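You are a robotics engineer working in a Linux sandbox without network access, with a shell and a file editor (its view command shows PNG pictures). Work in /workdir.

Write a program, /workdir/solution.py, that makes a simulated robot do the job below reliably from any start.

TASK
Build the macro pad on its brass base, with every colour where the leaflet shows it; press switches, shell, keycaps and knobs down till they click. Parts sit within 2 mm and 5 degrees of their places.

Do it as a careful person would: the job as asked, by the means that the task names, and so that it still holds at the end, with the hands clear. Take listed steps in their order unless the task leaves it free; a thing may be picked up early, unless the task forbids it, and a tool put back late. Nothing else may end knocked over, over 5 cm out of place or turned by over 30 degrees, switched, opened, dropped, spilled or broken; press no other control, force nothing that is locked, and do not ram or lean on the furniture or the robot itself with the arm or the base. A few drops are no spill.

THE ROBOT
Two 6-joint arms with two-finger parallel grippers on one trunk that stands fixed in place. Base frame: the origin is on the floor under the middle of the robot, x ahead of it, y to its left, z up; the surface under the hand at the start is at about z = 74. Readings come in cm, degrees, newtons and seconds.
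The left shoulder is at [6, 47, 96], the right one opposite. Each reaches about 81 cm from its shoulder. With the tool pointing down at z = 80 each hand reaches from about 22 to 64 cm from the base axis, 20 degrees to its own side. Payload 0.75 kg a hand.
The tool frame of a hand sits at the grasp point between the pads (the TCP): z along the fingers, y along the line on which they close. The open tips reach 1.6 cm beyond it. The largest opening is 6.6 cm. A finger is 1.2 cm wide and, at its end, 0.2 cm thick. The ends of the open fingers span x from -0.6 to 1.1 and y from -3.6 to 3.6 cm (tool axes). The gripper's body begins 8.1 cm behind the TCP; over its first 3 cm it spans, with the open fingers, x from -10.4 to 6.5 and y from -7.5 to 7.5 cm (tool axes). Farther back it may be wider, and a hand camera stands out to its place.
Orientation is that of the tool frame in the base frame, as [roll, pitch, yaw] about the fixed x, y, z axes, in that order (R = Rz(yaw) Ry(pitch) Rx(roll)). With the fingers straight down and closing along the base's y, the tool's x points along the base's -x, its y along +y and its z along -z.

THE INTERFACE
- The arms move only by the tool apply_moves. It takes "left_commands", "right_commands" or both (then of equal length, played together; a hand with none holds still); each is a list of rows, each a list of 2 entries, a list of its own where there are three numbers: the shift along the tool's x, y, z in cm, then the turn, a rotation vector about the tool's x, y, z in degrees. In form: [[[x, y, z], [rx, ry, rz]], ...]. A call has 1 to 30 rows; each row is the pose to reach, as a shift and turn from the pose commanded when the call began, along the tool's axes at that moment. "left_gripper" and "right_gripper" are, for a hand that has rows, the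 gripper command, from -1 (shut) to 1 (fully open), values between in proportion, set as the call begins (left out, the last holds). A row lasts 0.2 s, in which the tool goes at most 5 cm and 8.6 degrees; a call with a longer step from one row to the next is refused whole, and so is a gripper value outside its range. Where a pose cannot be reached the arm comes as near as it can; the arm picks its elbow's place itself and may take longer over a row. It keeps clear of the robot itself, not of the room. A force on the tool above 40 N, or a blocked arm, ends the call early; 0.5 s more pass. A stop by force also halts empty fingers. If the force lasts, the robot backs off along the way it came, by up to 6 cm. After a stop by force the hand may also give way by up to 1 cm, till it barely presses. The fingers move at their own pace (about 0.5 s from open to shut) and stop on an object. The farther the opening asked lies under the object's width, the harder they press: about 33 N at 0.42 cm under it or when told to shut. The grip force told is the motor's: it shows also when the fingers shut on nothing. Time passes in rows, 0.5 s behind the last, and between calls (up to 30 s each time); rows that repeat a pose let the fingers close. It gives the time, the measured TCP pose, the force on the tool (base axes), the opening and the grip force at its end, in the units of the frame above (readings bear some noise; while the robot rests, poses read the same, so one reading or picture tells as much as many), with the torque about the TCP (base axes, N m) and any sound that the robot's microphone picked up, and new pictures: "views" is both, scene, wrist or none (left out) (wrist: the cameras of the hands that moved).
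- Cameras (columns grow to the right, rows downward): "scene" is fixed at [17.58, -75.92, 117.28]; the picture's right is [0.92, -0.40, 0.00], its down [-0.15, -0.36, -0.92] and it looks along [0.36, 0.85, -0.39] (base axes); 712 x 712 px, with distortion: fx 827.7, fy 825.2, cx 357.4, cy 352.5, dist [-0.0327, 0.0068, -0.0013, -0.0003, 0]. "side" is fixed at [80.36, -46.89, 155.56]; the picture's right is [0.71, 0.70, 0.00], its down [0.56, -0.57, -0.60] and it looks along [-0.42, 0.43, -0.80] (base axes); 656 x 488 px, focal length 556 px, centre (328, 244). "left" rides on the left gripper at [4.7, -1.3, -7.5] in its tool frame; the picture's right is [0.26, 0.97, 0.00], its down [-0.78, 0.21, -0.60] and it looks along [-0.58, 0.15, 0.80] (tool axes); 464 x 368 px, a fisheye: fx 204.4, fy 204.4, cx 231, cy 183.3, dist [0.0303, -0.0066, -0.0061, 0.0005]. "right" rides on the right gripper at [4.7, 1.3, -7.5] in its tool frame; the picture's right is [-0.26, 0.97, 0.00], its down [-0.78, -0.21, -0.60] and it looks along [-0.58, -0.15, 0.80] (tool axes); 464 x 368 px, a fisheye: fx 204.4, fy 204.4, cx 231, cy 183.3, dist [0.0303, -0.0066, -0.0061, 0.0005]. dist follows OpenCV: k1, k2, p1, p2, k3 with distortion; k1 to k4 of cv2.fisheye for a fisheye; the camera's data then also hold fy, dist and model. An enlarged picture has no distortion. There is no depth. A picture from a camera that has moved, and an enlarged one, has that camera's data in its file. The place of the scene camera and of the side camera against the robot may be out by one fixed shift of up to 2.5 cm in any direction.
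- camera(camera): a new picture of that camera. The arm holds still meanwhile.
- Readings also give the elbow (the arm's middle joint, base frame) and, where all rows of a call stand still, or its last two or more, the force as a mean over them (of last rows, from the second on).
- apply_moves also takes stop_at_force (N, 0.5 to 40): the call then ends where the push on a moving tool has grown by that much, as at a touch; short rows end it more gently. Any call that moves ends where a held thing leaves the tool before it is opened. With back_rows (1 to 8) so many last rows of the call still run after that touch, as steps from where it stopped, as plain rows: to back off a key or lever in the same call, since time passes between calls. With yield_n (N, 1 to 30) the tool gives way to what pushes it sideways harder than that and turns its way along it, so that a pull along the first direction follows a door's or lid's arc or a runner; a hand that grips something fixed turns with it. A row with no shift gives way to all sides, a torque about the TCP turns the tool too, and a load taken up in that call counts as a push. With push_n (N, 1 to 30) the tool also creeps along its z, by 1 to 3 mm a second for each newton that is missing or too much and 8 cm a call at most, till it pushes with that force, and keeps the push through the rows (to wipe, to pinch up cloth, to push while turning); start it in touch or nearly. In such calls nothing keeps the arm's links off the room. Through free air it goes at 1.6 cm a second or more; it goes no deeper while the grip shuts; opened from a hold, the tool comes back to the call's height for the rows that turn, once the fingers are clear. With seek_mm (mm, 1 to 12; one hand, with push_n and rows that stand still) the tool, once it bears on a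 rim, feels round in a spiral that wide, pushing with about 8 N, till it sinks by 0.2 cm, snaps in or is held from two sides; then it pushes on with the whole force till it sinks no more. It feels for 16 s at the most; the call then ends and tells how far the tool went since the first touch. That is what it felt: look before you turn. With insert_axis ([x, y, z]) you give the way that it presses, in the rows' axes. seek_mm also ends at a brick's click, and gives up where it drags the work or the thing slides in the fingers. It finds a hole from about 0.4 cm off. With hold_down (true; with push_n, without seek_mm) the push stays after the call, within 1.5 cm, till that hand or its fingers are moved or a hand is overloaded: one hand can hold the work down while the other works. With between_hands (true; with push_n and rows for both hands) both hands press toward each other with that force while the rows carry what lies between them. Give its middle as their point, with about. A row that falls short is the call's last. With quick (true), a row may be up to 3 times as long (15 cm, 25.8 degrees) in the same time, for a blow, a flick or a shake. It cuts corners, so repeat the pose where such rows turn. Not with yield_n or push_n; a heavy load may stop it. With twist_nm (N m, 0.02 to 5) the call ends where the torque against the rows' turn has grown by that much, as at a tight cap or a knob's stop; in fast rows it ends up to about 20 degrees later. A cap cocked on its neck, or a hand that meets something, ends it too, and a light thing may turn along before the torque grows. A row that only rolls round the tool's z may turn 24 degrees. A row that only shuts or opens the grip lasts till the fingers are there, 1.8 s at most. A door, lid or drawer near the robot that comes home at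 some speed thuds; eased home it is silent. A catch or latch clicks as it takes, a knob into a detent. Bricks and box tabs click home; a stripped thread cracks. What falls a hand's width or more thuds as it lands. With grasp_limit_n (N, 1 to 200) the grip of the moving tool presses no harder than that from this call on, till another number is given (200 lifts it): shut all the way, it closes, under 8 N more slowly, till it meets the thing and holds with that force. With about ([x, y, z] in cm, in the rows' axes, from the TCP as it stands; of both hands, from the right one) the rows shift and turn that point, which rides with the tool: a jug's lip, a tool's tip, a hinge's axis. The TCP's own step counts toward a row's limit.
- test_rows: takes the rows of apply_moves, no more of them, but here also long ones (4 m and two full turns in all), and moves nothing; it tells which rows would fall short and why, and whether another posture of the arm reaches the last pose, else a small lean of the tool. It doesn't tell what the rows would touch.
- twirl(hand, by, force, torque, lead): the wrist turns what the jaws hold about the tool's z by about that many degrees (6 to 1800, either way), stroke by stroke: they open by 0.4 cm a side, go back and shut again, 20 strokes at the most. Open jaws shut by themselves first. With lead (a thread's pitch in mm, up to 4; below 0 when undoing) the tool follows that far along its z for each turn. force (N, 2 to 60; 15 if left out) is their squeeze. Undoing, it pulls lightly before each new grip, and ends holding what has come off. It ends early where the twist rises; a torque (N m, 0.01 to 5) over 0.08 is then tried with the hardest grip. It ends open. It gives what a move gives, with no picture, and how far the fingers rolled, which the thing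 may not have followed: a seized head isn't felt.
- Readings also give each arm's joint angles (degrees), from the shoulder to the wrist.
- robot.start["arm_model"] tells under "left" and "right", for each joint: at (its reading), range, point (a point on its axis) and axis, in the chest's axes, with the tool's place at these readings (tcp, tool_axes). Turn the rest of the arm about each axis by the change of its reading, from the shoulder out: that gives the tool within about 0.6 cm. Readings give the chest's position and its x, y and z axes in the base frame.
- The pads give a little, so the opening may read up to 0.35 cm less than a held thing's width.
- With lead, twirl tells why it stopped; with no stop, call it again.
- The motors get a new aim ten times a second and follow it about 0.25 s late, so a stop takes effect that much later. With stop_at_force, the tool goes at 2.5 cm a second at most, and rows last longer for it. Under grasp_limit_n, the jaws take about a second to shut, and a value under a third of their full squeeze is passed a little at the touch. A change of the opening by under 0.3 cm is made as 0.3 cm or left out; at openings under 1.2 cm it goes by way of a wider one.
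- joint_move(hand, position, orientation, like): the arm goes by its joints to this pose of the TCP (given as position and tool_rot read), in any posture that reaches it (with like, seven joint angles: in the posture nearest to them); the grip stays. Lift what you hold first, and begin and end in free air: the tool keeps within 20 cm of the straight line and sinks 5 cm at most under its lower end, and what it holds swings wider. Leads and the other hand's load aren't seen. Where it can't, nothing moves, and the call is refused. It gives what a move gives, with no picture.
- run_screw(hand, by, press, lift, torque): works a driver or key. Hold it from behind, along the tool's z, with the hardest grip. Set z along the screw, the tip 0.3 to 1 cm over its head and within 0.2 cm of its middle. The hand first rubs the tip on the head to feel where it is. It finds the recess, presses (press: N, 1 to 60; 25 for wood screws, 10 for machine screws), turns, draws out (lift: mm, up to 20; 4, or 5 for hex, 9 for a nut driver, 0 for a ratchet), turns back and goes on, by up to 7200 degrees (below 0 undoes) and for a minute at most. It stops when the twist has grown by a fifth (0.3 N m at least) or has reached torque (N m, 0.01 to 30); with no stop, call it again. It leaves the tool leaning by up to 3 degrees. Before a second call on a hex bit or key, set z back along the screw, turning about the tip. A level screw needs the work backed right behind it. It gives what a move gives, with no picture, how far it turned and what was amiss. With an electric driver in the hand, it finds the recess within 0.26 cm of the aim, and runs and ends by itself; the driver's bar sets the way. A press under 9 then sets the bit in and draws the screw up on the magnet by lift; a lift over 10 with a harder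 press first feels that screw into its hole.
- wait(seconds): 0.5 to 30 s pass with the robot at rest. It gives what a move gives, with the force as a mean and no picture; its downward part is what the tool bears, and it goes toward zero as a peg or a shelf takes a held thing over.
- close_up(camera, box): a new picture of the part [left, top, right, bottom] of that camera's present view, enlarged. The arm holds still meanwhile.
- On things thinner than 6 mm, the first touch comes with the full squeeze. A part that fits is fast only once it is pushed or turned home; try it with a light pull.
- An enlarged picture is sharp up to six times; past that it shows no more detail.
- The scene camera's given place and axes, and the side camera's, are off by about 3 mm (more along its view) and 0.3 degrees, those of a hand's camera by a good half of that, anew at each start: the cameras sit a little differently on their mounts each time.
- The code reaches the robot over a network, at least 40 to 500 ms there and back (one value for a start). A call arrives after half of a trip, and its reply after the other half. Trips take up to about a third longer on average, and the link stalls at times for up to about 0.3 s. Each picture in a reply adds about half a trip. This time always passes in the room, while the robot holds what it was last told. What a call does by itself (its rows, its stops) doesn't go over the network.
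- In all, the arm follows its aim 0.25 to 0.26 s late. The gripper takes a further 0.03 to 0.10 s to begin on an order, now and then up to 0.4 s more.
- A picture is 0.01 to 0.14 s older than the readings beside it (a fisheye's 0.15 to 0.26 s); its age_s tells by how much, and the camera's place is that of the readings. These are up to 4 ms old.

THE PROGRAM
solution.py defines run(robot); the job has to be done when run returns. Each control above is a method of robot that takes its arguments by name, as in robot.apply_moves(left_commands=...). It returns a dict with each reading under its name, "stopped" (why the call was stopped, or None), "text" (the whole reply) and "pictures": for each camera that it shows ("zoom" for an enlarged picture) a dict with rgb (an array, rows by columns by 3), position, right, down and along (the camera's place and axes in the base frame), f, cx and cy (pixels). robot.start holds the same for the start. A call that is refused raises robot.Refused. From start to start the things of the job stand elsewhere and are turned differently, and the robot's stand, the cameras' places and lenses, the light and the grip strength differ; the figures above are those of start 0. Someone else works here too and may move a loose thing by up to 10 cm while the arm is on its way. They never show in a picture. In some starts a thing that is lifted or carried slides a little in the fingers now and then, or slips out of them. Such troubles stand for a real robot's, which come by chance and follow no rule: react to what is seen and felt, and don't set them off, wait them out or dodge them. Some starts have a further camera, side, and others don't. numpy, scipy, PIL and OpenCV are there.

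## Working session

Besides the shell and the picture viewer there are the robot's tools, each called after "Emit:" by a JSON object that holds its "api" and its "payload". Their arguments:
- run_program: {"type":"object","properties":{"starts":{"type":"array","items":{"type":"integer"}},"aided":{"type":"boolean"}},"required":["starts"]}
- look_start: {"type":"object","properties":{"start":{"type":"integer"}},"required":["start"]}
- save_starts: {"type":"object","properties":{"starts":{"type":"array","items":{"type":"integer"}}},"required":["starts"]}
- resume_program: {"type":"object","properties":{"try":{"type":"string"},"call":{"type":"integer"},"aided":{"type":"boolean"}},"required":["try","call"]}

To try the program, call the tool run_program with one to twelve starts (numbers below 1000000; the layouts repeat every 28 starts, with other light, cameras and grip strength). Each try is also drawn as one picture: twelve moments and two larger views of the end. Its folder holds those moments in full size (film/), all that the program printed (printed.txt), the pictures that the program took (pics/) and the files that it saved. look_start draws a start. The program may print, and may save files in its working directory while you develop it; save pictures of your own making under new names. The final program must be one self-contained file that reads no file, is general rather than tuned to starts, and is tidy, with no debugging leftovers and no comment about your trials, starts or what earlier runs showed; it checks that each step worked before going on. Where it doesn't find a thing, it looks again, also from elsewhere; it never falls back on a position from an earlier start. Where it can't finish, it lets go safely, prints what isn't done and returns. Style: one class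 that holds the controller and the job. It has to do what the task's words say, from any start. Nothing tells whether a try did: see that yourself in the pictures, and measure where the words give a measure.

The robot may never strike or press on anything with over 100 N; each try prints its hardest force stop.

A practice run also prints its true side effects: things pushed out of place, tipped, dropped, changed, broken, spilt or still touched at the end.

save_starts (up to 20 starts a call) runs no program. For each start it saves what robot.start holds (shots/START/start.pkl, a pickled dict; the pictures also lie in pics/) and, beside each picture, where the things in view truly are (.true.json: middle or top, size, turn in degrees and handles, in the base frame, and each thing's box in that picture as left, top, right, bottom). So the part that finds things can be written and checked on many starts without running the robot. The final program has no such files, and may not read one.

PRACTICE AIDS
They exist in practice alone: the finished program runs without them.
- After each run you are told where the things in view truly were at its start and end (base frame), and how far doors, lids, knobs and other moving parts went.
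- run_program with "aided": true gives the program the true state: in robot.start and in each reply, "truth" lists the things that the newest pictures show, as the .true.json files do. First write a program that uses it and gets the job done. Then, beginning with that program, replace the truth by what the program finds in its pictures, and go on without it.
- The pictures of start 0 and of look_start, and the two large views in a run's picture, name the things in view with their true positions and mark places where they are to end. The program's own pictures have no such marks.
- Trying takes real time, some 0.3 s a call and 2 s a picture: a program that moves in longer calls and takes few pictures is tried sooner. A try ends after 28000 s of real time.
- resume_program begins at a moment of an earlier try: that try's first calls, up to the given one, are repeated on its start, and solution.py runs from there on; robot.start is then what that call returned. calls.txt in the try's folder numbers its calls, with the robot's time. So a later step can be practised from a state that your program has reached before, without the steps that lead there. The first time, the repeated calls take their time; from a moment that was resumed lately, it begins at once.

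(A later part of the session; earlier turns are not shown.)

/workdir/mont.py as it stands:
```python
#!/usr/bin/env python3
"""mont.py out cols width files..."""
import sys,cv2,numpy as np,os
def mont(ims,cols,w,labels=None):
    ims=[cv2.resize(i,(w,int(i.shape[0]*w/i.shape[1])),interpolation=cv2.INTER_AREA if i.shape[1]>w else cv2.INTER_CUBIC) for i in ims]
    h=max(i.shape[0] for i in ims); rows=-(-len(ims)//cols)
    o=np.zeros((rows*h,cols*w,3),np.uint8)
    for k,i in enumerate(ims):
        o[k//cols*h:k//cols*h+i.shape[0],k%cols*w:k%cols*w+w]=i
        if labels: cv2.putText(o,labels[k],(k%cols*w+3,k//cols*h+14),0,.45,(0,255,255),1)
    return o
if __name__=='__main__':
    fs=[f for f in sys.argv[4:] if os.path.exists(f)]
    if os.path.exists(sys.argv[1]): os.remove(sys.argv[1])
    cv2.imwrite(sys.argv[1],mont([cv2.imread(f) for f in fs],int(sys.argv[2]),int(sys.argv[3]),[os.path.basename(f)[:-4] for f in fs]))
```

```bash
cd /workdir && sed -n 1,380p src/40_builder.py
```

```text
# ---------------------------------------------------------------- the job

TABLE = 74.0
TRAVEL = TABLE + 8.5
WORKPLACE = frame((28.4, -1.7, TABLE), (0, 0, -90))         # both hands reach the pad here, pointing down
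LOOKOUTS = [(x, y) for x in (30, 43, 55) for y in (-6, 10, 25, 40)]     # of the left hand; the right one mirrors them
TIP = np.array([0.385, 0.0, 1.52])                          # middle of the fingertips in the tool frame
OPEN = 6.6
WRIST = 20.0                                                # how far the wrist lies behind the tool
REACH = 57.3                                                # farthest that a wrist works from its shoulder
TRIES = 6

# A joint comes to rest this far (degrees) behind its command: the middle and half the width of its friction band.
LAG = np.array([-0.06, -1.15, -0.3, 0.0, 0.0, 0.0])
BAND = np.array([0.11, 1.25, 0.3, 0.15, 0.27, 0.2])
SHAKE = np.array([0.4, 0, 0, 0.8, 1.0, 0.8])
STIR = np.array([[0.45, 0, 0, 0, 0, 0], [0, 0, 0, 0, 1.2, 0]]).T
STIFFNESS = np.array([4.3, 4.3, 4.3, 2.1, 2.1, 2.1])        # N m per degree
SHOULDER, ELBOW, SPIN = 1, 2, 5
PRECISION = np.array([0.015, 0.015, 0.2, 0.7, 0.7, 0.3])    # how nearly a fine step should meet its pose

Trouble = RuntimeError


def grasp(tips, turn, lean=0):
    """Tool pose with the fingertips at a point, the camera's side at a yaw, and the wrist leaning to that side."""
    return frame(tips, (0, 0, turn)) @ frame(turn=(0, lean, 0)) @ DOWN @ frame(-TIP)


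def tipped(thing, pose):
    """A pose tipped to each of four sides about the thing's middle."""
    middle = frame((0, 0, thing.top / 2))
    return [pose @ middle @ frame(turn=turn) @ inv(middle) for turn in ((17, 0, 0), (-17, 0, 0), (0, 17, 0), (0, -17, 0))]


class PadBuilder:
    """Drags the base to where both hands reach it, builds the pad there, and puts pad and trays back.

    One Kalman filter holds the places of all things and the error of each hand's readings.
    """

    def __init__(self, robot):
        self.robot = robot
        self.left, self.right = self.hands = [self.new_hand(name) for name in ("left", "right")]
        self.things = things_of_the_job()
        self.pad, self.case_tray, self.key_tray, *self.parts = self.things
        self.trays = self.case_tray, self.key_tray
        for k, item in enumerate(self.hands + self.things):
            item.block = slice(6 * k, 6 * k + 6)
        self.doubt = np.kron(np.eye(2 + len(self.things)), doubt_of(0.5, 3))
        self.home = None
        self.snaps = 0
        self.read(robot.start)

    # ------------------------------------------------------------ readings and frames

    def new_hand(self, name):
        start = self.robot.start
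        tool, eye = tool_of(start, name), view_of(start["pictures"][name])
        return SimpleNamespace(name=name, side=1 if name == "left" else -1, chain=chain_of(start, name),
                               command=tool, rest=np.zeros(6), eye=eye, lens=inv(tool) @ eye.T,
                               mount=inv(tool) @ eye.T, error=np.zeros(6), looked=tool, white=None,
                               held=None, grip=None, hold=None)

    def read(self, reply):
        for hand in self.hands:
            hand.tool = tool_of(reply, hand.name)
            joints = np.array(reply[hand.name + "_joint angles"])[JOINTS]
            exact = backward(hand.chain, hand.tool, joints)
            hand.joints = joints if exact is None else exact
            hand.opening = reply[hand.name + "_gripper_width"]
        self.snaps += sum(line.startswith("heard") and ("snap" in line or "click" in line)
                          for line in reply["text"].splitlines())

    def call(self, control, **arguments):
        try:
            reply = getattr(self.robot, control)(**arguments)
        except self.robot.Refused as refusal:
            raise Trouble(f"{control} was refused: {refusal}") from refusal
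        if "left_position" in reply:
            self.read(reply)
        return reply

    def other(self, hand):
        return self.right if hand is self.left else self.left

    def hand_for(self, thing):
        return self.right if thing.small or thing is self.key_tray else self.left

    @staticmethod
    def bearing(hand, p):
        out = p - hand.chain.points[SHOULDER]
        return frame(turn=(0, 0, np.degrees(np.arctan2(out[1], out[0]))))

    def corrected(self, hand, T, sign=1):
        """Where the tool truly is when it reads T; with sign -1, what it reads when it truly is at T."""
        out = frame(turn=apply(self.bearing(hand, T[:3, 3]), sign * hand.error[3:])) @ T
        out[:3, 3] = T[:3, 3] + sign * hand.error[:3]
        return out

    def where(self, hand):
        return self.corrected(hand, hand.tool)

    def posture(self, hand, goal):
        """Joint angles that put the tool truly at a pose, or None if it is out of reach."""
        goal = self.corrected(hand, goal, -1)
        waist = yaw_of(self.bearing(hand, goal[:3, 3]))
        spin = wrap(waist + 180 - yaw_of(goal))
        joints = backward(hand.chain, goal, np.array([-hand.side * waist, 30, 80, 0, 70, -hand.side * spin]))
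        low, high = hand.chain.limits.T
        return joints if joints is not None and (low + 2 < joints).all() and (joints < high - 2).all() else None

    def reaches(self, hand, goal):
        """Whether a hand can work at a pose, with room left for corrections."""
        if apart(apply(goal, (0, 0, -WRIST)), hand.chain.points[SHOULDER]) > REACH:
            return False
        joints = self.posture(hand, goal)
        return joints is not None and abs(joints[SPIN]) < 165

    # ------------------------------------------------------------ moving

    def send(self, hand, aims, opening=None, rest=2, **options):
        """Leads the commanded pose through a list of joint angles, and lets the arm come to rest."""
        path, last = [], hand.command
        for aim in aims:
            T = forward(hand.chain, np.clip(aim, *(hand.chain.limits + (0.3, -0.3)).T))[0]
            n = steps_for(last, T, 4.8, 8.3)
            path += [between(last, T, i / n) for i in range(1, n)] + [T]
            last = T
        path += [last] * rest
        if opening is not None:
            options[hand.name + "_gripper"] = float(np.clip(2 * opening / OPEN - 1, -1, 1))
        while path:
            rows = [inv(hand.command) @ T for T in path[:30]]
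            options[hand.name + "_commands"] = [[T[:3, 3].tolist(), turn_of(T).tolist()] for T in rows]
            reply = self.call("apply_moves", **options)
            hand.command, path = path[len(rows) - 1], path[30:]
            if reply["stopped"]:
                hand.command = hand.tool
                raise Trouble(reply["stopped"])

    def slack(self, hand):
        """How far each joint's command leads it, from the middle of its friction band."""
        aim = backward(hand.chain, hand.command, hand.joints)
        return np.zeros(6) if aim is None else aim - hand.joints - LAG

    def follow(self, hand, path, **options):
        """Runs through joint angles, commanding each joint ahead by its friction."""
        way, aims = self.slack(hand) / BAND, []
        for last, joints in zip([hand.joints] + path, path):
            way = np.clip(way + (joints - last) / 0.05, -1, 1)
            aims.append(joints + LAG + way * BAND)
        self.send(hand, aims, **options)

    def line(self, hand, goal, step=2.0, **options):
        """Moves the tool straight to a pose, `step` cm at a time."""
        start, goal = hand.tool, self.corrected(hand, goal, -1)
        n, path = steps_for(start, goal, step, 3 * step), [hand.joints]
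        for i in range(n):
            path.append(backward(hand.chain, between(start, goal, (i + 1) / n), path[-1]))
            if path[-1] is None:
                raise Trouble("a place is out of reach")
        self.follow(hand, path[1:], **options)

    def swing(self, hand, goal, **options):
        """Moves the tool to a pose by its joints, starting and ending gently and not dipping on the way."""
        end = self.posture(hand, goal)
        if end is None:
            raise Trouble("a place is out of reach")
        n, path = int(np.ceil(np.max(np.abs(end - hand.joints) / (2.5, 2.5, 4, 5, 5, 5)))) + 1, []
        for share in (1 - np.cos(np.pi * np.arange(1, n + 1) / n)) / 2:
            joints = hand.joints + share * (end - hand.joints)
            T = forward(hand.chain, joints)[0]
            T[2, 3] = max(T[2, 3], (1 - share) * hand.tool[2, 3] + share * (goal[2, 3] - hand.error[2]))
            raised = backward(hand.chain, T, joints)
            path.append(joints if raised is None else raised)
        self.follow(hand, path, **options)

    def rise(self, hand, by, step=0.7):
        """Goes straight up, or up and toward the shoulder where the arm is too stretched for that."""
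        goal = shifted(self.where(hand), (0, 0, by))
        if self.posture(hand, goal) is None:
            goal = shifted(goal, apply(self.bearing(hand, goal[:3, 3]), (-0.4 * by, 0, 0)))
        self.line(hand, goal, step)

    def travel(self, hand, goal, **options):
        """Goes to a pose over the top of everything."""
        if self.where(hand)[2, 3] < TRAVEL - 0.5:
            self.rise(hand, TRAVEL - self.where(hand)[2, 3], 1.5)
        self.swing(hand, shifted(goal, (0, 0, max(TRAVEL - goal[2, 3], 0))), **options)
        if goal[2, 3] < TRAVEL:
            self.line(hand, goal, 1.5)

    def jump(self, hand, goal):
        """Goes to a pose in free air by the robot's own joint move, which also sets the commanded pose anew."""
        joints = self.posture(hand, goal)
        joints = hand.joints if joints is None else joints
        goal = forward(hand.chain, joints)[0]
        angles = Rotation.from_matrix(goal[:3, :3]).as_euler("xyz", degrees=True)
        self.call("joint_move", hand=hand.name, position=goal[:3, 3].tolist(), orientation=angles.tolist(),
                  like=np.insert(joints, 2, 0).tolist())
        hand.command = goal

    @staticmethod
    def parking(hand):
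        return grasp((31, 33 * hand.side, TABLE + 17), 90 * hand.side)

    def park(self, hand):
        if np.linalg.norm(gap(hand.tool, self.parking(hand))[:3]) > 4:
            self.travel(hand, self.parking(hand))

    def fingers(self, hand, opening, **options):
        self.send(hand, [], opening=opening, rest=4, **options)

    def creep(self, hand, miss, shake=1.0):
        """Makes one small step, never upward. The sticky elbow stays if it can, and a fading shake frees the wrist."""
        miss = miss / PRECISION
        rates = forward(hand.chain, hand.joints)[1] / PRECISION[:, None]
        step = np.insert(np.linalg.lstsq(np.delete(rates, ELBOW, 1), miss, rcond=None)[0], ELBOW, 0)
        if np.abs(miss - rates @ step).max() > 2:
            step = np.linalg.lstsq(rates, miss, rcond=None)[0]
        slack = np.where(SHAKE * shake > 0, hand.rest, self.slack(hand))
        if step[SHOULDER] > 0.05:
            slack[SHOULDER] = max(slack[SHOULDER], 0.55)
        else:
            step[SHOULDER], slack[SHOULDER] = 0, min(slack[SHOULDER], 0.3)
        aim = hand.joints + LAG + slack + step
        self.send(hand, [aim + SHAKE * shake * share for share in (1, -0.7, 0.4, 0)], rest=1)
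        hand.rest += 0.3 * (shake == 1) * (np.clip(self.slack(hand), -0.3, 0.3) - hand.rest)

    def lower(self, hand, goal, height=0.0, within=0.05, shake=1.0):
        """Lets the tool down till it stands at a height over a pose, or bears on something. Gives the height reached."""
        stalls = trims = 0
        for _ in range(25):
            miss = gap(self.where(hand), goal)
            above = -miss[2] - height
            trims += above < 0.08
            if stalls >= 2 or trims > 4 or (above < 0.08 and np.hypot(*miss[:2]) < within):
                break
            drop = np.clip(above, 0, max(0.3, above / 2)) * (above > 0.08)
            z = hand.tool[2, 3]
            self.creep(hand, np.r_[0.9 * miss[:2], -drop, 0.7 * miss[3:]], shake)
            stalls = (stalls + 1) * (drop > 0 and z - hand.tool[2, 3] < 0.25 * drop)
        return self.where(hand)[2, 3] - goal[2, 3]

    def stir(self, hand):
        """Leads the tool round in small circles while it bears on something, so that a part finds its hole."""
        aim = hand.joints + LAG + self.slack(hand)
        turns = np.linspace(0, 3, 25)
        self.send(hand, [aim + np.sin(np.pi * turn / 3) ** 0.5 * STIR @ (np.cos(2 * np.pi * turn), np.sin(2 * np.pi * turn))
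                         for turn in turns[1:-1]] + [aim])

    def bear(self, hand, force):
        """Pushes straight down from where the tool is: each joint is led ahead by its share of the load."""
        give = -np.degrees(forward(hand.chain, hand.joints)[1][2]) / 100 * force / STIFFNESS
        slack = self.slack(hand)
        lead = give + BAND * np.sign(give) * (np.abs(give) > 0.05)
        self.send(hand, [hand.joints + LAG + slack + (lead - slack) * share for share in (1 / 3, 2 / 3, 1)])

    def relax(self, hand):
        """Leads every joint to where it stands, so that the tool presses on nothing."""
        self.send(hand, [hand.joints + LAG])

    # ------------------------------------------------------------ measuring

    def picture(self, hand, box=None):
        """A view from a hand's camera, whole or enlarged, set at the camera's true place."""
        if box is None:
            view = view_of(self.call("camera", camera=hand.name)["pictures"][hand.name])
        else:
            view = view_of(self.call("close_up", camera=hand.name, box=[float(b) for b in box])["pictures"]["zoom"])
        view.reading = view.T @ inv(hand.lens)
        view.T = self.corrected(hand, view.reading) @ hand.mount
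        return view

    def in_the_way(self, hand):
        """The hand's own fingers and what they hold."""
        tool = self.where(hand)
        held = [(hand.held.form, tool @ hand.grip)] if hand.held else []
        return [(finger_shape(max(hand.opening - 0.1, 0)), tool)] + held

    def close_ups(self, hand, form, pose, others, margin, most=3):
        """Enlarged views that together show what the camera can see of a shape."""
        eye = hand.eye
        eye.T = self.where(hand) @ hand.mount
        pixels = seen_edges(eye, form, pose, others, 1.0).pixels
        if len(pixels) < 8:
            return []
        spare = margin * eye.f[0] / np.linalg.norm(pose[:3, 3] - eye.T[:3, 3])
        along = pixels[:, np.argmax(np.ptp(pixels, axis=0))]
        count = int(min(most, np.ceil(np.ptp(along) / 130)))
        share = np.minimum((along - along.min()) / np.ptp(along) * count, count - 1).astype(int)
        size, views = np.array(eye.rgb.shape[1::-1]), []
        for k in np.unique(share):
            low, high = pixels[share == k].min(0), pixels[share == k].max(0)
            half = np.clip((high - low).max() / 2 + spare, 39, 110)
            middle = np.clip((low + high) / 2, half, size - half)
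            views.append(self.picture(hand, np.r_[middle - half, middle + half]))
        return views

    def match(self, hand, thing, views, guesses, doubt, others):
        """The best fit of a thing to views from some first guesses; `ok` tells whether its shape and colour are there."""
        fits = [fit(views, thing.form, guess, doubt, others) for guess in guesses]
        if max(f.score for f in fits) < thing.good + 0.1:
            fits += [fit(views, thing.form, guesses[0], doubt, others, seed) for seed in (1, 2)]
        found = max(fits, key=lambda f: f.evidence)
        found.ok = found.score > thing.good
        if found.ok and thing.small:
            colours = [each.colour for each in self.things if each.kind == thing.kind]
            found.ok = colour_seen(views, thing, found.pose, hand.white, others, colours) == thing.colour
        if not thing.period:
            found.pose = found.pose @ frame(turn=(0, 0, yaw_of(guesses[0]) - yaw_of(found.pose)))
        return found

    def suppose(self, thing, pose, shift, turn):
        """Forgets what was known of a thing's place, for a new guess that may be off by about these amounts."""
        thing.pose = pose
        self.doubt[thing.block] = self.doubt[:, thing.block] = 0
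        self.doubt[thing.block, thing.block] = doubt_of(shift, turn)

    def expect(self, hand, thing):
        """How all errors bear on where a hand's camera sees a thing, and the covariance of that."""
        way = gap(hand.looked, hand.tool)
        way = np.linalg.norm(way[:3]) + np.linalg.norm(way[3:5]) + abs(way[5]) / 10
        self.doubt[hand.block, hand.block] += doubt_of(0.018, 0.08) * way
        hand.looked, p = hand.tool, self.where(hand)[:3, 3]
        effect = np.zeros((6, len(self.doubt)))
        effect[:, thing.block] = np.eye(6)
        effect[:, hand.block] = -lever(inv(thing.pose) @ frame(p))
        effect[:, hand.block][:, 3:] = effect[:, hand.block][:, 3:] @ self.bearing(hand, p)[:3, :3]
        return effect, effect @ self.doubt @ effect.T + doubt_of(0.02, 0.15)

    def learn(self, hand, thing, found):
        """Shares what a fit has shown between the hand's error and the places of the things."""
        effect, doubt = self.expect(hand, thing)
        gain = self.doubt @ effect.T @ np.linalg.inv(doubt)
        change = gain @ change_of(inv(thing.pose) @ found.pose)
        self.doubt -= gain @ (doubt - found.doubt) @ gain.T
        for each in self.hands:
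            each.error += change[each.block]
        for each in self.things:
            if each.pose is not None:
                each.pose = each.pose @ frame(*change[each.block].reshape(2, 3))

    def measure(self, hand, thing, wary=True):
        """Looks closely at a thing where it should be. Tells whether it is there.

        A wary look also allows for a surprise: the thing shifted or tipped, or one key mistaken for the next.
        """
        (effect, doubt), others = self.expect(hand, thing), self.in_the_way(hand)
        views = self.close_ups(hand, thing.form, thing.pose, others, 0.4 + 0.5 * wary + 2.5 * np.sqrt(doubt[:2, :2].max()))
        found = self.match(hand, thing, views, [thing.pose], doubt, others)
        if wary:
            loose, surprise = thing.rest > 0, np.zeros_like(self.doubt)
            surprise[hand.block, hand.block] = doubt_of(0.15, 0.8)
            surprise[thing.block, thing.block] = doubt_of((0.5, 0.5, 0.2 * loose), (*(6 * loose / np.array(thing.half[::-1])), 2))
            guesses = [found.pose] + (tipped(thing, found.pose) if thing.small else
                                      [found.pose @ frame((x, 0, 0)) for x in (-PITCH, PITCH)])
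            wide = self.match(hand, thing, views, guesses, doubt + effect @ surprise @ effect.T, others)
            if wide.ok and wide.score > found.score + 0.02 and wide.evidence > 1.1 * found.evidence:
                found = wide
                self.doubt += surprise
        if found.ok:
            self.learn(hand, thing, found)
        return found.ok

    def insist(self, hand, thing, wary=True):
        thing.known = self.measure(hand, thing, wary)
        if not thing.known:
            raise Trouble(f"the {thing.name} isn't where it was")

    def measure_grip(self, hand):
        """Finds how the held part sits in the fingers, between which it may have slid or swung."""
        tool, part = self.where(hand), hand.held
        others = self.in_the_way(hand)[:1]
        views = self.close_ups(hand, part.form, tool @ hand.grip, others, 0.7, 2)
        for view in views:
            view.T = tool @ hand.mount
        found = self.match(hand, part, views, [tool @ hand.grip], doubt_of((0.15, 0.1, 0.2), (1.3, 2, 1.3)), others)
        if found.score < part.good + 0.08:
```

```bash
cd /workdir && sed -n 381,760p src/40_builder.py
```

```text
            swung = [tool @ frame(TIP) @ frame(turn=(0, by, 0)) @ frame(-TIP) @ hand.grip for by in (0, -12, 12, -24, 24)]
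            wide = self.match(hand, part, views, swung, doubt_of((0.4, 0.1, 0.4), (2, 6, 2)), others)
            found = wide if wide.score > found.score + 0.04 else found
        if not found.ok:
            raise Trouble(f"the {part.name} doesn't sit in the fingers as it should")
        hand.grip = inv(tool) @ found.pose

    def find_fingers(self, hand):
        """Learns how the camera sits on the hand from the outline of the fingers."""
        self.fingers(hand, 3.0)
        view = self.picture(hand, (140, 90, 324, 274))
        found = fit([view], finger_shape(hand.opening), view.T @ inv(hand.mount), doubt_of(0.2, 0.2))
        if found.score > 0.35:
            hand.mount = inv(found.pose) @ view.T

    # ------------------------------------------------------------ finding

    def look_out(self, hand, middle):
        """A whole view with a point of the table in the part that the fingers leave free, if the arm gets there."""
        for lean in (10, 20, 30, 40):
            goal = self.bearing(hand, middle) @ grasp((0, 0, 0), 180, lean)
            goal[:3, 3] = middle - goal[:3, :3] @ (hand.mount[:3, 3] + (-4, 0, 32))
            joints = self.posture(hand, goal)
            if joints is not None and joints[ELBOW] > 25:
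                self.park(self.other(hand))
                self.travel(hand, goal, opening=None if hand.held else OPEN)
                view = self.picture(hand)
                hand.white = table_tone(view, middle, self.in_the_way(hand))
                return view
        return None

    def confirm(self, hand, thing, guess):
        """Checks a sighting in enlarged views, every way round that the thing may lie, and notes its place."""
        def suppose(pose):
            stands = not thing.rest
            tilt = 0.05 if stands else 1 if thing.small else 3
            self.suppose(thing, levelled(pose, TABLE + thing.rest), (5, 5, 0.02 if stands else 0.5), (tilt, tilt, 10))

        suppose(guess)
        prior, others = self.expect(hand, thing)[1], self.in_the_way(hand)
        views = self.close_ups(hand, thing.form, guess, others, 1.5)
        turns = {self.case_tray.kind: (0, 90), "board": (0, 180), "plate": (0, 180), "shell": (0, 180)}
        fits = []
        for turn in turns.get(thing.kind, (0,)):
            pose = guess @ frame(turn=(0, 0, turn))
            if thing is self.pad or 0 < thing.period < 360:
                period = min(thing.period, 180)
                pose = pose @ frame(turn=(0, 0, period * np.round(wrap(yaw_of(WORKPLACE) - yaw_of(pose)) / period)))
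            elif not thing.period:
                pose = frame(pose[:3, 3]) @ frame(turn=turn_of(WORKPLACE))
            ray = apply(inv(pose), hand.eye.T[:3, 3])
            doubt = doubt_of((0.3, 0.3, 0.05), (*np.sqrt(prior.diagonal()[3:5]), 6 if thing.small else 2))
            doubt[:3, :3] += np.outer(ray, ray) / ray[2] ** 2 * prior[2, 2]
            fits.append(self.match(hand, thing, views, [pose], doubt, others))
        found = max(fits, key=lambda f: f.score)
        if found.ok:
            suppose(found.pose)
            self.learn(hand, thing, found)
        return found.ok

    def search(self, hand, things, near):
        """Looks for things round a point, and then from the other lookouts, the nearest first."""
        lookouts = sorted([(x, hand.side * y) for x, y in LOOKOUTS], key=lambda p: apart(p, near))
        for middle in [np.array([*p[:2], TABLE]) for p in [near] + lookouts]:
            missing = [thing for thing in things if not thing.known]
            view = self.look_out(hand, middle) if missing else None
            if view is None:
                continue
            seen = [(score, thing, inv(view.T) @ pose) for thing in missing
                    for score, pose in sightings(view, thing, middle, hand.white, self.in_the_way(hand))]
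            for _, thing, pose in sorted(seen, key=lambda sighting: -sighting[0]):
                pose, last = self.corrected(hand, view.reading) @ hand.mount @ pose, thing.pose
                if not thing.known and not self.taken(pose, thing):
                    thing.known = self.confirm(hand, thing, pose)
                    thing.pose = thing.pose if thing.known else last

    def taken(self, pose, thing):
        """Whether a place is known to be that of another part."""
        return any(part.known and part.small == thing.small and apart(part.pose[:3, 3], pose[:3, 3]) < 1.2
                   for part in self.parts)

    def find(self, hand, thing):
        """Makes sure that a thing's place is known."""
        near = (50, 20 * hand.side * (thing is not self.pad)) if thing.pose is None else thing.pose[:3, 3]
        self.search(hand, [thing], near)
        if not thing.known and not self.other(hand).held:
            self.search(self.other(hand), [thing], near)
        if not thing.known:
            raise Trouble(f"the {thing.name} is nowhere to be seen")

    # ------------------------------------------------------------ gripping

    def holds(self, hand, thing):
        """The ways to hold a thing, each as a cost, the tool's pose in the thing's frame and the width between the fingers."""
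        turn, (hx, hy) = 90 + 90 * hand.side, thing.half
        if thing is self.pad:
            return [(0.01 * (along + lean), grasp((-hand.side * along, 0, thing.tips), turn, lean), 2 * hy)
                    for along in (0, 4, 7) for lean in (0, 10, 18, 26)]
        if thing in self.trays:
            rim = [(0.02 * abs(x), grasp((x, 0.15 - hy, thing.tips), turn), 0.3) for x in range(-8, 9)]
            rails = [(0.1 + 0.002 * abs(y), grasp((x, y, thing.tips), -90), 0.6) for x in (-5, 5) for y in range(-9, 5)]
            return rim + rails * (thing is self.case_tray)
        return [(0.01 * abs(along) + 0.3 * higher + 0.02 * (flip > 0), grasp((along, 0, thing.tips + higher), turn + flip), 2 * hy)
                for along in ((0,) if thing.small else (0, -1.5, 1.5, -3, 3))
                for higher in (0, 0.2, 0.35) for flip in (0, 180)]

    def choose_hold(self, hand, thing, goal):
        """The hold that leaves the open fingers most clear of other things, within reach here and at a goal, or None."""
        around = [each for each in self.things if each is not thing and each.known and each is not self.other(hand).held]
        ranked = []
        for cost, grip, width in self.holds(hand, thing):
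            opening, tool = min(width + (1.2 if width > 1 else 2.2), OPEN), thing.pose @ grip
            tips = apply(tool, [TIP + (x * (0.5 + 0.35 * up), side * y, -up)
                                for x in (-1, 0, 1) for side in (-1, 1) for up in (0, 0.8, 1.6, 2.4)
                                for y in np.linspace(width / 2 + 0.1, opening / 2 + 0.2 + 0.45 * up, 4)])
            clear = min([tips[:, 2].min() - TABLE] + [clearance(each.form, apply(inv(each.pose), tips)) for each in around])
            ranked.append(SimpleNamespace(cost=cost - min(clear, 0.25 if width > 1 else 1.0), grip=grip, width=width, opening=opening))
        ranked.sort(key=lambda hold: hold.cost)
        return next((hold for hold in ranked if all(self.reaches(hand, T @ hold.grip) for T in (thing.pose, goal))), None)

    def seize(self, hand, thing, hold):
        """Brings the fingers round a thing, looking at it twice on the way down, and shuts them."""
        clear, tray = max(thing.top - thing.tips, 0), thing in self.trays
        self.park(self.other(hand))
        self.travel(hand, shifted(thing.pose @ hold.grip, (0, 0, clear + 2.5 + 6 * tray)), opening=hold.opening)
        self.doubt[thing.block, thing.block] += doubt_of((0.2, 0.2, 0), (0, 0, 0.5))
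        self.insist(hand, thing)
        if tray or apart(self.where(hand)[:3, 3], (thing.pose @ hold.grip)[:3, 3]) > 0.5:
            self.line(hand, shifted(thing.pose @ hold.grip, (0, 0, clear + 2)), 0.6)
        self.lower(hand, thing.pose @ hold.grip, clear + 0.6, 0.2)
        if not tray:
            self.insist(hand, thing, wary=False)
        if self.lower(hand, thing.pose @ hold.grip, 0, 0.08) > 0.4:
            raise Trouble(f"the fingers don't get round the {thing.name}")
        self.fingers(hand, 0, grasp_limit_n=thing.squeeze)
        if not max(hold.width - 0.4, 0.1) < hand.opening < hold.width + 0.15:
            thing.known = False
            raise Trouble(f"the grip on the {thing.name} missed")
        hand.held, hand.grip, hand.hold = thing, inv(self.where(hand)) @ thing.pose, hold

    def let_go(self, hand):
        """Opens the fingers round what they hold, and lifts them clear."""
        self.relax(hand)
        thing, hand.held = hand.held, None
        pose = self.where(hand) @ hand.grip
        if thing.rest:
            self.suppose(thing, pose, 0.2, 2)
        else:
            self.suppose(thing, levelled(pose, TABLE), (0.3, 0.3, 0.02), (0.05, 0.05, 1.5))
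        self.fingers(hand, min(hand.hold.opening, hand.hold.width + 0.9))
        self.rise(hand, 3)

    def drag(self, hand, thing, stops):
        """Slides the pad or a tray over the table through level poses, and sees where it has got to."""
        hold = self.choose_hold(hand, thing, stops[-1])
        if hold is None:
            raise Trouble(f"the {thing.name} is out of reach")
        self.seize(hand, thing, hold)
        for stop in stops:
            self.line(hand, shifted(stop, (0, 0, 0.05)) @ inv(hand.grip), 0.9)
        beyond = shifted(stop, (*gap(self.where(hand) @ hand.grip, stop)[:2], 0.05)) @ inv(hand.grip)
        if self.posture(hand, beyond) is not None:
            self.line(hand, beyond, 0.5)
        self.let_go(hand)
        if thing in self.trays:
            self.rise(hand, 6, 1.5)
        self.insist(hand, thing)

    # ------------------------------------------------------------ bringing things within reach

    def move_pad(self, goal):
        """Drags the pad to a pose, passing between the trays only straight toward or away from the robot."""
        near, far = sorted((self.pad.pose[:3, 3], goal[:3, 3]), key=lambda p: p[0])
        corner = frame((near[0] + 3, far[1], TABLE), turn_of(goal))
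        hand = min(self.hands, key=lambda hand: (hand.held is not None, apart(far, hand.chain.points[SHOULDER]) - hand.side))
        self.drag(hand, self.pad, [corner, goal] if far[0] > corner[0, 3] else [goal])

    def haul(self, tray, by):
        """Slides a tray by a step, with all that lies on it."""
        hand = self.hand_for(tray)
        self.find(hand, tray)
        start, riders = tray.pose, [part for part in self.parts if self.tray_under(part) is tray]
        try:
            self.drag(hand, tray, [shifted(start, by)])
        finally:
            tray.hauled += tray.pose[:3, 3] - start[:3, 3]
            for part in riders:
                part.pose, part.known = tray.pose @ inv(start) @ part.pose, False
        self.search(hand, riders, tray.pose[:3, 3])

    def tray_under(self, part):
        for tray in self.trays:
            if part.known and tray.pose is not None and (np.abs(apply(inv(tray.pose), part.pose[:3, 3])[:2]) < tray.half).all():
                return tray
        return None

    def bring_near(self, hand, part):
        """Hauls the tray under a part toward the robot till the hand reaches all that lies on it."""
        tray = self.tray_under(part)
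        if tray is None:
            raise Trouble(f"the {part.name} is out of reach")
        way = unit(np.array([-1.0, -(tray is self.key_tray), 0]))
        places = [each.pose[:3, 3] for each in self.parts if self.tray_under(each) is tray]
        for length in np.arange(2, 16, 0.5):
            if max(apart(p + length * way, hand.chain.points[SHOULDER]) for p in places) < REACH - 1.5:
                break
        self.haul(tray, length * way)

    # ------------------------------------------------------------ building

    def over(self, part, tips):
        """Tool pose with the fingertips at a point of a part that is in its place."""
        return self.pad.pose @ part.place @ grasp(tips, 90 + 90 * self.hand_for(part).side)

    def pick(self, hand, part):
        self.find(hand, part)
        if self.choose_hold(hand, part, self.pad.pose @ part.place) is None:
            self.bring_near(hand, part)
            self.find(hand, part)
        hold = self.choose_hold(hand, part, self.pad.pose @ part.place)
        if hold is None:
            raise Trouble(f"the {part.name} is out of reach")
        self.seize(hand, part, hold)
        self.rise(hand, 3)
        self.measure_grip(hand)

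    def insert(self, hand, part):
        """Carries the held part over its place on the pad and lets it down as far as it slides."""
        def goal(height=0.0):
            return shifted(self.pad.pose @ part.place @ inv(hand.grip), (0, 0, height))

        self.park(self.other(hand))
        self.travel(hand, goal(part.entry + 3) if part.small else goal(part.entry + 1.5) @ frame((0, 4.5 * hand.side, 0)))
        self.measure_grip(hand)
        self.insist(hand, self.pad)
        if apart(self.where(hand)[:3, 3], goal()[:3, 3]) > 0.8:
            self.line(hand, goal(part.entry + 2.2), 0.6)
        self.lower(hand, goal(), part.entry + 0.9, 0.15)
        self.measure_grip(hand)
        self.measure(hand, self.pad, wary=False)
        self.lower(hand, goal(), part.entry + 0.1, 0.04)
        for _ in range(3):
            if self.lower(hand, goal(), 0.15 * (part.kind == "switch"), 0.2, 0.5) < part.free:
                return
            self.stir(hand)
        raise Trouble(f"the {part.name} doesn't slide into its place")

    def press(self, hand, snaps, most):
        """Presses ever harder till a snap is heard."""
        for force in range(8, most + 1, 6):
            if self.snaps == snaps:
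                self.bear(hand, force)

    def tap(self, hand, part, snaps):
        """Presses a part that lies in its place with the shut fingertips."""
        goal = self.over(part, part.button)
        if np.linalg.norm(gap(self.where(hand), shifted(goal, (0, 0, 2)))[:3]) > 1:
            self.line(hand, shifted(goal, (0, 0, 2)), 0.6)
        self.fingers(hand, 0, grasp_limit_n=200)
        self.lower(hand, goal, 0.55)
        self.lower(hand, goal, 0, 0.2)
        self.press(hand, snaps, 20)
        self.relax(hand)
        self.rise(hand, 3)

    def sits(self, hand, part):
        """Looks at the pad and at a part on it. Tells whether the part lies in its place, pressed home or not."""
        bare, self.pad.form = self.pad.form, shape(self.pad.form, moved(part.form, part.place))
        self.measure(hand, self.pad, wary=False)
        self.pad.form = bare
        part.known = self.measure(hand, part)
        return part.known and self.in_place(part)

    def in_place(self, part):
        off = inv(self.pad.pose @ part.place) @ part.pose
        turn = abs(yaw_of(off)) if part.period else 0
        return np.hypot(*off[:2, 3]) < 0.2 and off[2, 3] < 0.4 and tilt_of(off) < (7 if part.small else 2.5) and turn < 5

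    def assemble(self, part):
        """Takes a part and puts it in its place on the pad."""
        hand = self.hand_for(part)
        self.find(hand, self.pad)
        if not all(self.reaches(self.hand_for(each), self.over(each, (0, 0, each.tips))) for each in self.parts):
            self.home = self.pad.pose if self.home is None else self.home
            self.move_pad(WORKPLACE)
        if hand.held is None:
            self.pick(hand, part)
        snaps = self.snaps
        self.insert(hand, part)
        if part.kind != "switch":
            self.press(hand, snaps, 20 if part.button else 8)
        self.let_go(hand)
        if not self.sits(hand, part) and self.snaps == snaps:
            raise Trouble(f"the {part.name} doesn't lie in its place")
        if part.button and self.snaps == snaps:
            self.tap(hand, part, snaps)
        if part.button and self.snaps == snaps:
            raise Trouble(f"the {part.name} hasn't clicked")
        self.pad.form = shape(self.pad.form, moved(part.form, part.place))
        if not part.small:
            self.pad.colour, self.pad.face = part.colour, part.seat + part.face
        self.pad.top = max(self.pad.top, part.seat + part.top)
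        self.parts.remove(part)
        part.known = False

    def recover(self, hand):
        """Gets a hand into free air after a mishap. It keeps a part only if that is still well in its fingers."""
        thing = hand.held
        if thing and thing.rest and hand.opening > hand.hold.width - 0.4:
            self.relax(hand)
        elif thing:
            self.let_go(hand)
            thing.known = False
        elif self.where(hand)[2, 3] < TRAVEL - 1:
            self.relax(hand)
            self.fingers(hand, min(hand.opening + 1, OPEN))
        if self.where(hand)[2, 3] < TRAVEL + 3:
            self.rise(hand, TRAVEL + 4 - self.where(hand)[2, 3])
            self.jump(hand, self.where(hand))

    def persist(self, step, *arguments):
        """Tries a step till it works."""
        for tries_left in range(TRIES - 1, -1, -1):
            try:
                return step(*arguments)
            except Trouble as trouble:
                print(f"{trouble}; " + ("trying again" if tries_left else "giving up"))
                for hand in self.hands:
                    self.recover(hand)
                if not tries_left:
                    raise

    def wake(self):
        """Brings each hand to its own side, the one that is farther over first."""
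        for hand in sorted(self.hands, key=lambda hand: -hand.side * hand.tool[1, 3]):
            self.jump(hand, self.parking(hand))
            self.find_fingers(hand)

    def survey(self):
        self.find(self.left, self.pad)
        for tray in self.trays:
            hand = self.hand_for(tray)
            self.search(hand, [tray], self.pad.pose[:3, 3] + (0, 25 * hand.side, 0))
            near = (tray if tray.known else self.pad).pose[:3, 3]
            self.search(hand, [part for part in self.parts if self.hand_for(part) is hand], near)

    def put_back(self, thing):
        if thing is self.pad:
            self.find(self.left, thing)
            if self.home is not None and apart(thing.pose[:3, 3], self.home[:3, 3]) > 1.5:
                self.move_pad(self.home)
        elif np.linalg.norm(thing.hauled) > 1.5:
            self.haul(thing, -thing.hauled)

    def run(self):
        self.persist(self.wake)
        self.persist(self.survey)
        for part in list(self.parts):
            self.persist(self.assemble, part)
        for thing in self.case_tray, self.key_tray, self.pad:
            self.persist(self.put_back, thing)
        for hand in self.hands:
            self.park(hand)
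```

```bash
cd /workdir && cat dev/hook.py tmp/full.py dev/rf.py tmp/r8.py lg.sh
```

```text
import pickle, time, traceback
np.set_printoptions(precision=2,suppress=True,linewidth=220)
LOG=open('log.txt','w',buffering=1)
def say(*a): print(*a,file=LOG)
def draw(v,items,others=(),k=1):
    im=cv2.resize(v.rgb[...,::-1],None,fx=k,fy=k,interpolation=cv2.INTER_CUBIC)
    for i,(form,pose) in enumerate(items):
        s=seen_edges(v,form,pose,list(others)+[it for j,it in enumerate(items) if j!=i],4.0)
        for p in s.pixels: cv2.circle(im,tuple(np.round(((p+.5)*k-.5)*16).astype(int)),14,[(0,0,255),(255,0,255),(255,255,0)][i%3],-1,cv2.LINE_AA,4)
    return im
def p6(T): return np.r_[T[:3,3],turn_of(T@frame(turn=(0,0,-yaw_of(T))))[:2],yaw_of(T)]
class Dev(PadBuilder):
    def __init__(s,robot):
        s.n=0; s.truth={}; s.shots=0; s.t=0; s.log=[]; s.pics=0; s.depth=0; s.ctx=[]
        super().__init__(robot); s.note(robot.start)
    def note(s,r):
        held=[h.held.name for h in s.hands if h.held]
        for t in r.get('truth') or []:
            o=s.truth.get(t['name']); s.truth[t['name']]=t
            if o and 'size' in t and np.linalg.norm(np.subtract(o['centre'],t['centre']))>.45 and not any(all(w in t['name'].split() for w in n.split()) for n in held):
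                say('   MOVED',s.n,t['name'],o['centre'],o['yaw'],'->',t['centre'],t['yaw'],'tilt',t['tilt'],t['foot_top_z'])
        s.t=r.get('t',s.t)
    def call(s,control,**k):
        s.n+=1; r=super().call(control,**k); s.note(r)
        if 'left_position' in r:
            for h in s.hands: h.force=np.array(r[h.name+'_ft_force'])
            s.log.append((s.n,control,[(x.joints,x.force,x.tool,x.command) for x in s.hands]))
        for line in r['text'].split('\n'):
            if line.startswith('heard'): say('   SOUND',s.n,line[:200])
        if r.get('stopped'): say('   STOPPED',s.n,r['stopped'])
        return r
    def trd(s,name):
        for k,t in s.truth.items():
            if all(w in k.split() for w in name.split()): return t
    def true(s,name):
        t=s.trd(name); return frame((*t['centre'][:2],t['foot_top_z'][0]),(0,0,t['yaw'])) if t else None
    def err(s,thing):
        t=s.trd(thing.name)
        if not t: return ''
        return f"err {(p6(thing.pose)-p6(s.true(thing.name)))[[0,1,2,5]]} tilt {tilt_of(thing.pose):.1f}/{t['tilt']}"
    def picture(s,hand,box=None):
        v=super().picture(hand,box); s.pics+=1; v.index=s.pics; return v
    def match(s,hand,thing,views,guesses,doubt,others,*a):
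        pose=guesses[0]; t=time.process_time(); f=super().match(hand,thing,views,guesses,doubt,others,*a); s.shots+=1; t=time.process_time()-t
        if views:
            ims=[cv2.resize(draw(v,[(thing.form,f.pose)],others),(464,464)) for v in views]; cv2.imwrite(f'v{s.shots:03d}_m.jpg',np.hstack(ims),[cv2.IMWRITE_JPEG_QUALITY,85])
            pickle.dump(dict(views=[{k:x for k,x in vars(v).items() if k not in('rgb','slopes')} for v in views],form=thing.form if thing.kind=='base' else None,pose=pose,doubt=doubt,others=[p for _,p in others],opening=hand.opening,held=hand.held and hand.held.name,white=hand.white,found=f,name=thing.name,ctx=s.ctx[-1],true=s.trd(thing.name)),open(f'f{s.shots:03d}.pkl','wb'))
        say('  '*s.depth+f'[{s.n}] v{s.shots} {s.ctx[-1]} {thing.name}',p6(f.pose),'d',gap(pose,f.pose),f'{f.score:.2f} e{f.evidence:.0f} {t:.1f}s','' if f.ok else 'NO'); return f
    def lower(s,hand,goal,*a,**k):
        n=s.n; z=super().lower(hand,goal,*a,**k); say('  '*s.depth+f'[{s.n}] lower {s.n-n} {a}',gap(goal,s.where(hand)),hand.force,hand.opening); return z
    def bear(s,hand,force):
        z=hand.tool[2,3]; super().bear(hand,force); say('  '*s.depth+f'[{s.n}] bear {force} dz {hand.tool[2,3]-z:.2f}',hand.force,hand.opening)
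    def keep(s,tag):
        d={k:v for k,v in vars(s).items() if k not in('robot','log')}
        for x in s.hands: x.eye.slopes=None
        pickle.dump(d,open(f'state_{s.n}.pkl','wb')); say(f'== {tag}: call {s.n} t {s.t:.0f}')
def traced(name,loud):
    inner=getattr(PadBuilder,name)
    def f(s,*a,**k):
        thing=next((x for x in a if hasattr(x,'kind')),None)
        if name in('assemble','put_back'): s.keep(name+' '+thing.name)
        if loud: say('  '*s.depth+f'[{s.n}] > {name}',*[x.name for x in a if hasattr(x,'name')],*[x for x in a if isinstance(x,np.ndarray) and x.ndim==1],*[f'hold {p6(x.grip@frame(TIP)@inv(DOWN))} cost {x.cost:.2f}' for x in a if hasattr(x,'cost')])
        s.depth+=loud; s.ctx.append(name)
        try: r=inner(s,*a,**k)
        except Trouble as e:
            if not getattr(e,'told',0): e.told=1; say('  '*s.depth+f'[{s.n}] TROUBLE in {name}: {e}')
            raise
        finally: s.depth-=loud; s.ctx.pop()
        if name in('confirm','measure') and r: say('  '*s.depth+'   ',s.err(thing),'hand',a[0].error)
        if name=='seize': say('  '*s.depth+'    grip',a[0].opening,a[0].force)
        if name=='sits':
            A,B=s.true('base'),s.true(thing.name)
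            say('  '*s.depth+'    SITS',r,*([p6(inv(A@thing.place)@B)[[0,1,2,5]],s.trd(thing.name)['tilt']] if A is not None and B is not None else []))
        return r
    setattr(Dev,name,f)
for n in 'assemble put_back look_out seize drag haul insert tap recover let_go stir'.split():
    if hasattr(PadBuilder,n): traced(n,1)
for n in 'confirm measure measure_grip sits pick search'.split(): traced(n,0)
def resumed(robot,path):
    b=Dev.__new__(Dev); vars(b).update(pickle.load(open('/workdir/runs/'+path+'.pkl','rb'))); b.robot=robot; b.log=[]; b.pics=0; n=b.snaps; b.read(robot.start); b.snaps=n
    for t,new in zip(b.things,things_of_the_job()):
        for k,v in vars(new).items():
            if not hasattr(t,k) or (t is not b.pad and (k in KINDS[t.kind] or k in('form','place'))): setattr(t,k,v)
    return b
def guarded(b,f):
    try: f()
    except Exception: say(traceback.format_exc()); print(traceback.format_exc()[-300:])
    finally: say('END',b.n,'t',b.t,'pics',b.pics,'cpu',time.process_time()); pickle.dump(b.log,open('joints.pkl','wb'))
def run(robot):
    b=Dev(robot); guarded(b,b.run)
exec(open('/workdir/dev/v.py').read())
import re
_P={}
def picfiles(run):
    if run not in _P:
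        fs=[f for f in sorted(glob.glob(run+'/pics/*.png'),key=lambda f:int(os.path.basename(f).split('_')[0])) if not os.path.basename(f).startswith('000')]
        m=re.findall(r'END .* pics (\d+)',open(run+'/log.txt').read())
        _P[run]=fs[-int(m[0]):] if m else fs
    return _P[run]
def TH(): return {t.name:t for t in things_of_the_job()}
THINGS=TH()
def shot(run,n):
    run=run if '/' in run else glob.glob(f'/workdir/runs/{run}*')[0]
    d=SimpleNamespace(**pickle.load(open(f'{run}/f{n:03d}.pkl','rb')))
    d.views=[SimpleNamespace(**v,rgb=np.ascontiguousarray(cv2.imread(picfiles(run)[v['index']-1])[...,::-1]),slopes=None) for v in d.views]
    d.thing=THINGS[d.name]; d.form=d.form or d.thing.form
    forms=[finger_shape(max(d.opening-.1,0))]
    if d.held and d.ctx!='measure_grip': forms.append(THINGS[d.held].form)
    d.others=list(zip(forms,d.others)); d.n=n
    return d
def shots(run,pred):
    run=run if '/' in run else glob.glob(f'/workdir/runs/{run}*')[0]
    for f in sorted(glob.glob(run+'/f???.pkl')):
        d=pickle.load(open(f,'rb'))
        if pred(d): yield shot(run,int(f[-7:-4]))
def p6(T): return np.r_[T[:3,3],turn_of(T@frame(turn=(0,0,-yaw_of(T))))[:2],yaw_of(T)]
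exec(open('/workdir/dev/rf.py').read()); exec(open('/workdir/src/40_builder.py').read())
for run,n in [('033_start149',130),('033_start149',131),('033_start158',133),('033_start164',108),('033_start164',110),('033_start140',99)]:
    d=shot(run,n); t=time.time()
    fs=[fit(d.views,d.form,g,doubt_of((.5,.5,.25),(7.7,7.7,2)),d.others) for g in [d.found.pose]+tipped(d.thing,d.found.pose)]
    print(run,n,d.name,d.ctx,f'{d.found.score:.2f}',[f'{f.score:.2f} e{f.evidence:.0f} t{tilt_of(f.pose):.0f}' for f in fs],round(time.time()-t,1))
for run,n in [('033_start147',69),('033_start147',72),('033_start147',75),('033_start164',101),('033_start154',38),('033_start152',155)]:
    d=shot(run,n); t=time.time()
    fs=[fit(d.views,d.form,d.found.pose@frame((x,0,0)),d.doubt+doubt_of((.5,.5,.15),(.8,.8,2)),d.others) for x in (0,-PITCH,PITCH)]
    print(run,n,d.name,d.ctx,f'{d.found.score:.2f}',[f'{f.score:.2f} e{f.evidence:.0f} x{(inv(d.found.pose)@f.pose)[0,3]:.1f}' for f in fs],round(time.time()-t,1))
#!/bin/bash
# lg.sh run_start from to : log lines between two call numbers
d=$(ls -d /workdir/runs/*$1* | tail -1)
awk -v a=$2 -v b=$3 '{ if (match($0,/\[[0-9]+\]/)) n=substr($0,RSTART+1,RLENGTH-2)+0; if (n>=a && n<=b) print }' $d/log.txt | grep -v "${4:-MOVED}" | sed -e 's/^ *//' -e 's/  */ /g' -e 's/\[ /[/g' -e 's/ \]/]/g' | cut -c1-170
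```

```bash
cd /workdir && cat tmp/ov.py dev/v.py | head -60; python3 tmp/ov.py 3 1380 033_start149:130 033_start149:131 033_start158:133 033_start164:108 033_start164:110 033_start140:99; python3 tmp/r8.py
```

```text
exec(open('/workdir/dev/rf.py').read())
# ov.py cols width run:n ...   overlays with fingers
ims=[];lab=[]
for a in sys.argv[3:]:
    run,n=a.split(':'); d=shot(glob.glob(f'/workdir/runs/*{run}*')[-1] if 0 else sorted(glob.glob(f'/workdir/runs/*{run}*'))[-1],int(n))
    for v in d.views: ims.append(draw(v,[(d.form,d.found.pose)]+d.others,k=1)); lab.append(a)
cv2.imwrite('/workdir/tmp/a.png',mont(ims,int(sys.argv[1]),int(sys.argv[2]),lab))
import glob,json,os,sys,pickle,time
sys.path.insert(0,'/workdir')
for _f in sorted(glob.glob('/workdir/src/[0-3]*.py')): exec(compile(open(_f).read(),_f,'exec'))
from mont import mont
np.set_printoptions(precision=2,suppress=True,linewidth=200)
def load(run,n,kind='zoom'):
    f=f'{run}/pics/{n:03d}_{kind}'; p=json.load(open(f+'.json')); p['rgb']=cv2.imread(f+'.png')[...,::-1]
    v=view_of(p); v.name=f'{n}'; return v
def draw(v,items,others=(),k=2,crop=None):
    im=cv2.resize(v.rgb[...,::-1],None,fx=k,fy=k,interpolation=cv2.INTER_CUBIC); allp=[]
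    for i,(form,pose) in enumerate(items):
        s=seen_edges(v,form,pose,list(others)+[it for j,it in enumerate(items) if j!=i],3.0)
        for p in s.pixels: cv2.circle(im,tuple(np.round(((p+.5)*k-.5)*16).astype(int)),12,[(0,0,255),(255,0,255),(255,255,0)][i%3],-1,cv2.LINE_AA,4)
        allp.append(s.pixels)
    allp=np.vstack(allp)
    if crop is not None and len(allp):
        c=(allp.min(0)+allp.max(0))/2*k; w=int(((allp.max(0)-allp.min(0)).max()/2+crop)*k)
        im=cv2.getRectSubPix(im,(2*w,2*w),tuple(np.round(c)+.5))
    return im
def ortho(v,pose,z,hx,hy,k=50,c=(0,0)):
    xs=np.arange(-hx,hx,1/k)+c[0]; ys=np.arange(hy,-hy,-1/k)+c[1]
    X=np.stack(list(np.meshgrid(xs,ys))+[np.full((len(ys),len(xs)),z)],-1)
    return sample(v.rgb[...,::-1].copy(),project(v,apply(inv(v.T)@pose,X)))
def bundle(make,th,sd,groups,iters=8,reach=5,show=True,blur0=2.5):
    """make(th dict, tag)->form ; groups: list of dict(views=[(view,tag,others)], pose, doubt)"""
    th=dict(th); keys=list(sd); th0=np.array([th[k] for k in keys]); n=len(keys)
    for g in groups: g.setdefault('guess',g['pose'])
    for it in range(iters):
        cache={}
        def forms(tag):
            if tag not in cache:
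                f0=make(th,tag); D=[]
                for k in keys:
                    for eps in (2e-5,-2e-5):
                        f1=make({**th,k:th[k]+eps},tag)
                        if f1.edges.shape==f0.edges.shape: break
                    D.append((f1.edges[:,:3]-f0.edges[:,:3])/eps if f1.edges.shape==f0.edges.shape else 0*f0.edges[:,:3])
                cache[tag]=(f0,np.stack(D,-1))
            return cache[tag]
        N=n+6*len(groups); H=np.zeros((N,N)); b=np.zeros(N); sc=[]
        w=1/np.array([sd[k] for k in keys])**2; H[:n,:n]=np.diag(w); b[:n]=w*(th0-[th[k] for k in keys])
        blur=max(.8,blur0*.75**it)
        for gi,g in enumerate(groups):
            sl=slice(n+6*gi,n+6*gi+6); B=np.linalg.inv(g['doubt']); back=inv(g['pose'])@g['guess']
            H[sl,sl]+=B; b[sl]+=B@np.r_[back[:3,3],turn_of(back)]; ss=[]
            for v,tag,others in g['views']:
                f0,D=forms(tag); s=seen_edges(v,f0,g['pose'],others,3.)
                if not len(s.rows): continue
                pl,st=edge_peaks(v,s,int(reach+2*blur),4); like=st*np.exp(-.5*(pl/blur)**2); sh=like/(like.sum(1,keepdims=True)+.15)
                aim=(sh*pl).sum(1)/(sh.sum(1)+1e-9); pull=sh.sum(1)*s.weight
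                A=np.zeros((len(aim),N)); A[:,sl]=s.move; A[:,:n]=np.einsum('ni,nik->nk',s.move[:,:3],D[s.rows])
                H+=(A.T*pull)@A; b+=A.T@(pull*aim); ss.append(like.max(1))
            sc.append(np.concatenate(ss).mean() if ss else 0)
033_start149 130 purple switch sits 0.37 ['0.25 e1 t20', '0.25 e-0 t20', '0.25 e-2 t22', '0.27 e8 t19', '0.40 e59 t3'] 0.5
033_start149 131 purple switch measure 0.33 ['0.33 e38 t2', '0.32 e34 t3', '0.27 e11 t9', '0.33 e36 t3', '0.36 e52 t5'] 0.4
033_start158 133 purple switch measure 0.31 ['0.33 e42 t1', '0.25 e-2 t10', '0.31 e30 t1', '0.31 e31 t1', '0.31 e32 t1'] 0.4
033_start164 108 teal switch measure 0.40 ['0.40 e70 t8', '0.31 e26 t1', '0.56 e146 t22', '0.26 e5 t30', '0.41 e73 t13'] 0.4
033_start164 110 teal switch measure 0.34 ['0.62 e210 t22', '0.28 e16 t10', '0.62 e209 t22', '0.32 e36 t24', '0.62 e209 t22'] 0.4
033_start140 99 teal switch sits 0.44 ['0.55 e96 t1', '0.30 e16 t19', '0.55 e96 t1', '0.33 e29 t18', '0.38 e50 t12'] 0.4
033_start147 69 brass base measure 0.62 ['0.63 e625 x-0.0', '0.57 e562 x-1.9', '0.68 e689 x1.9'] 0.6
033_start147 72 brass base measure 0.61 ['0.61 e616 x-0.0', '0.56 e559 x-1.9', '0.65 e668 x1.9'] 0.6
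033_start147 75 brass base measure 0.59 ['0.60 e611 x0.0', '0.57 e572 x-1.9', '0.67 e745 x1.9'] 0.6
033_start164 101 brass base measure 0.70 ['0.69 e767 x-0.0', '0.64 e696 x-1.9', '0.66 e693 x1.9'] 0.6
033_start154 38 brass base measure 0.62 ['0.82 e54 x0.2', '0.00 e0 x-1.9', '0.00 e0 x1.9'] 0.1
033_start152 155 brass base measure 0.57 ['0.57 e575 x-0.0', '0.57 e532 x-1.9', '0.56 e472 x1.9'] 0.8
```

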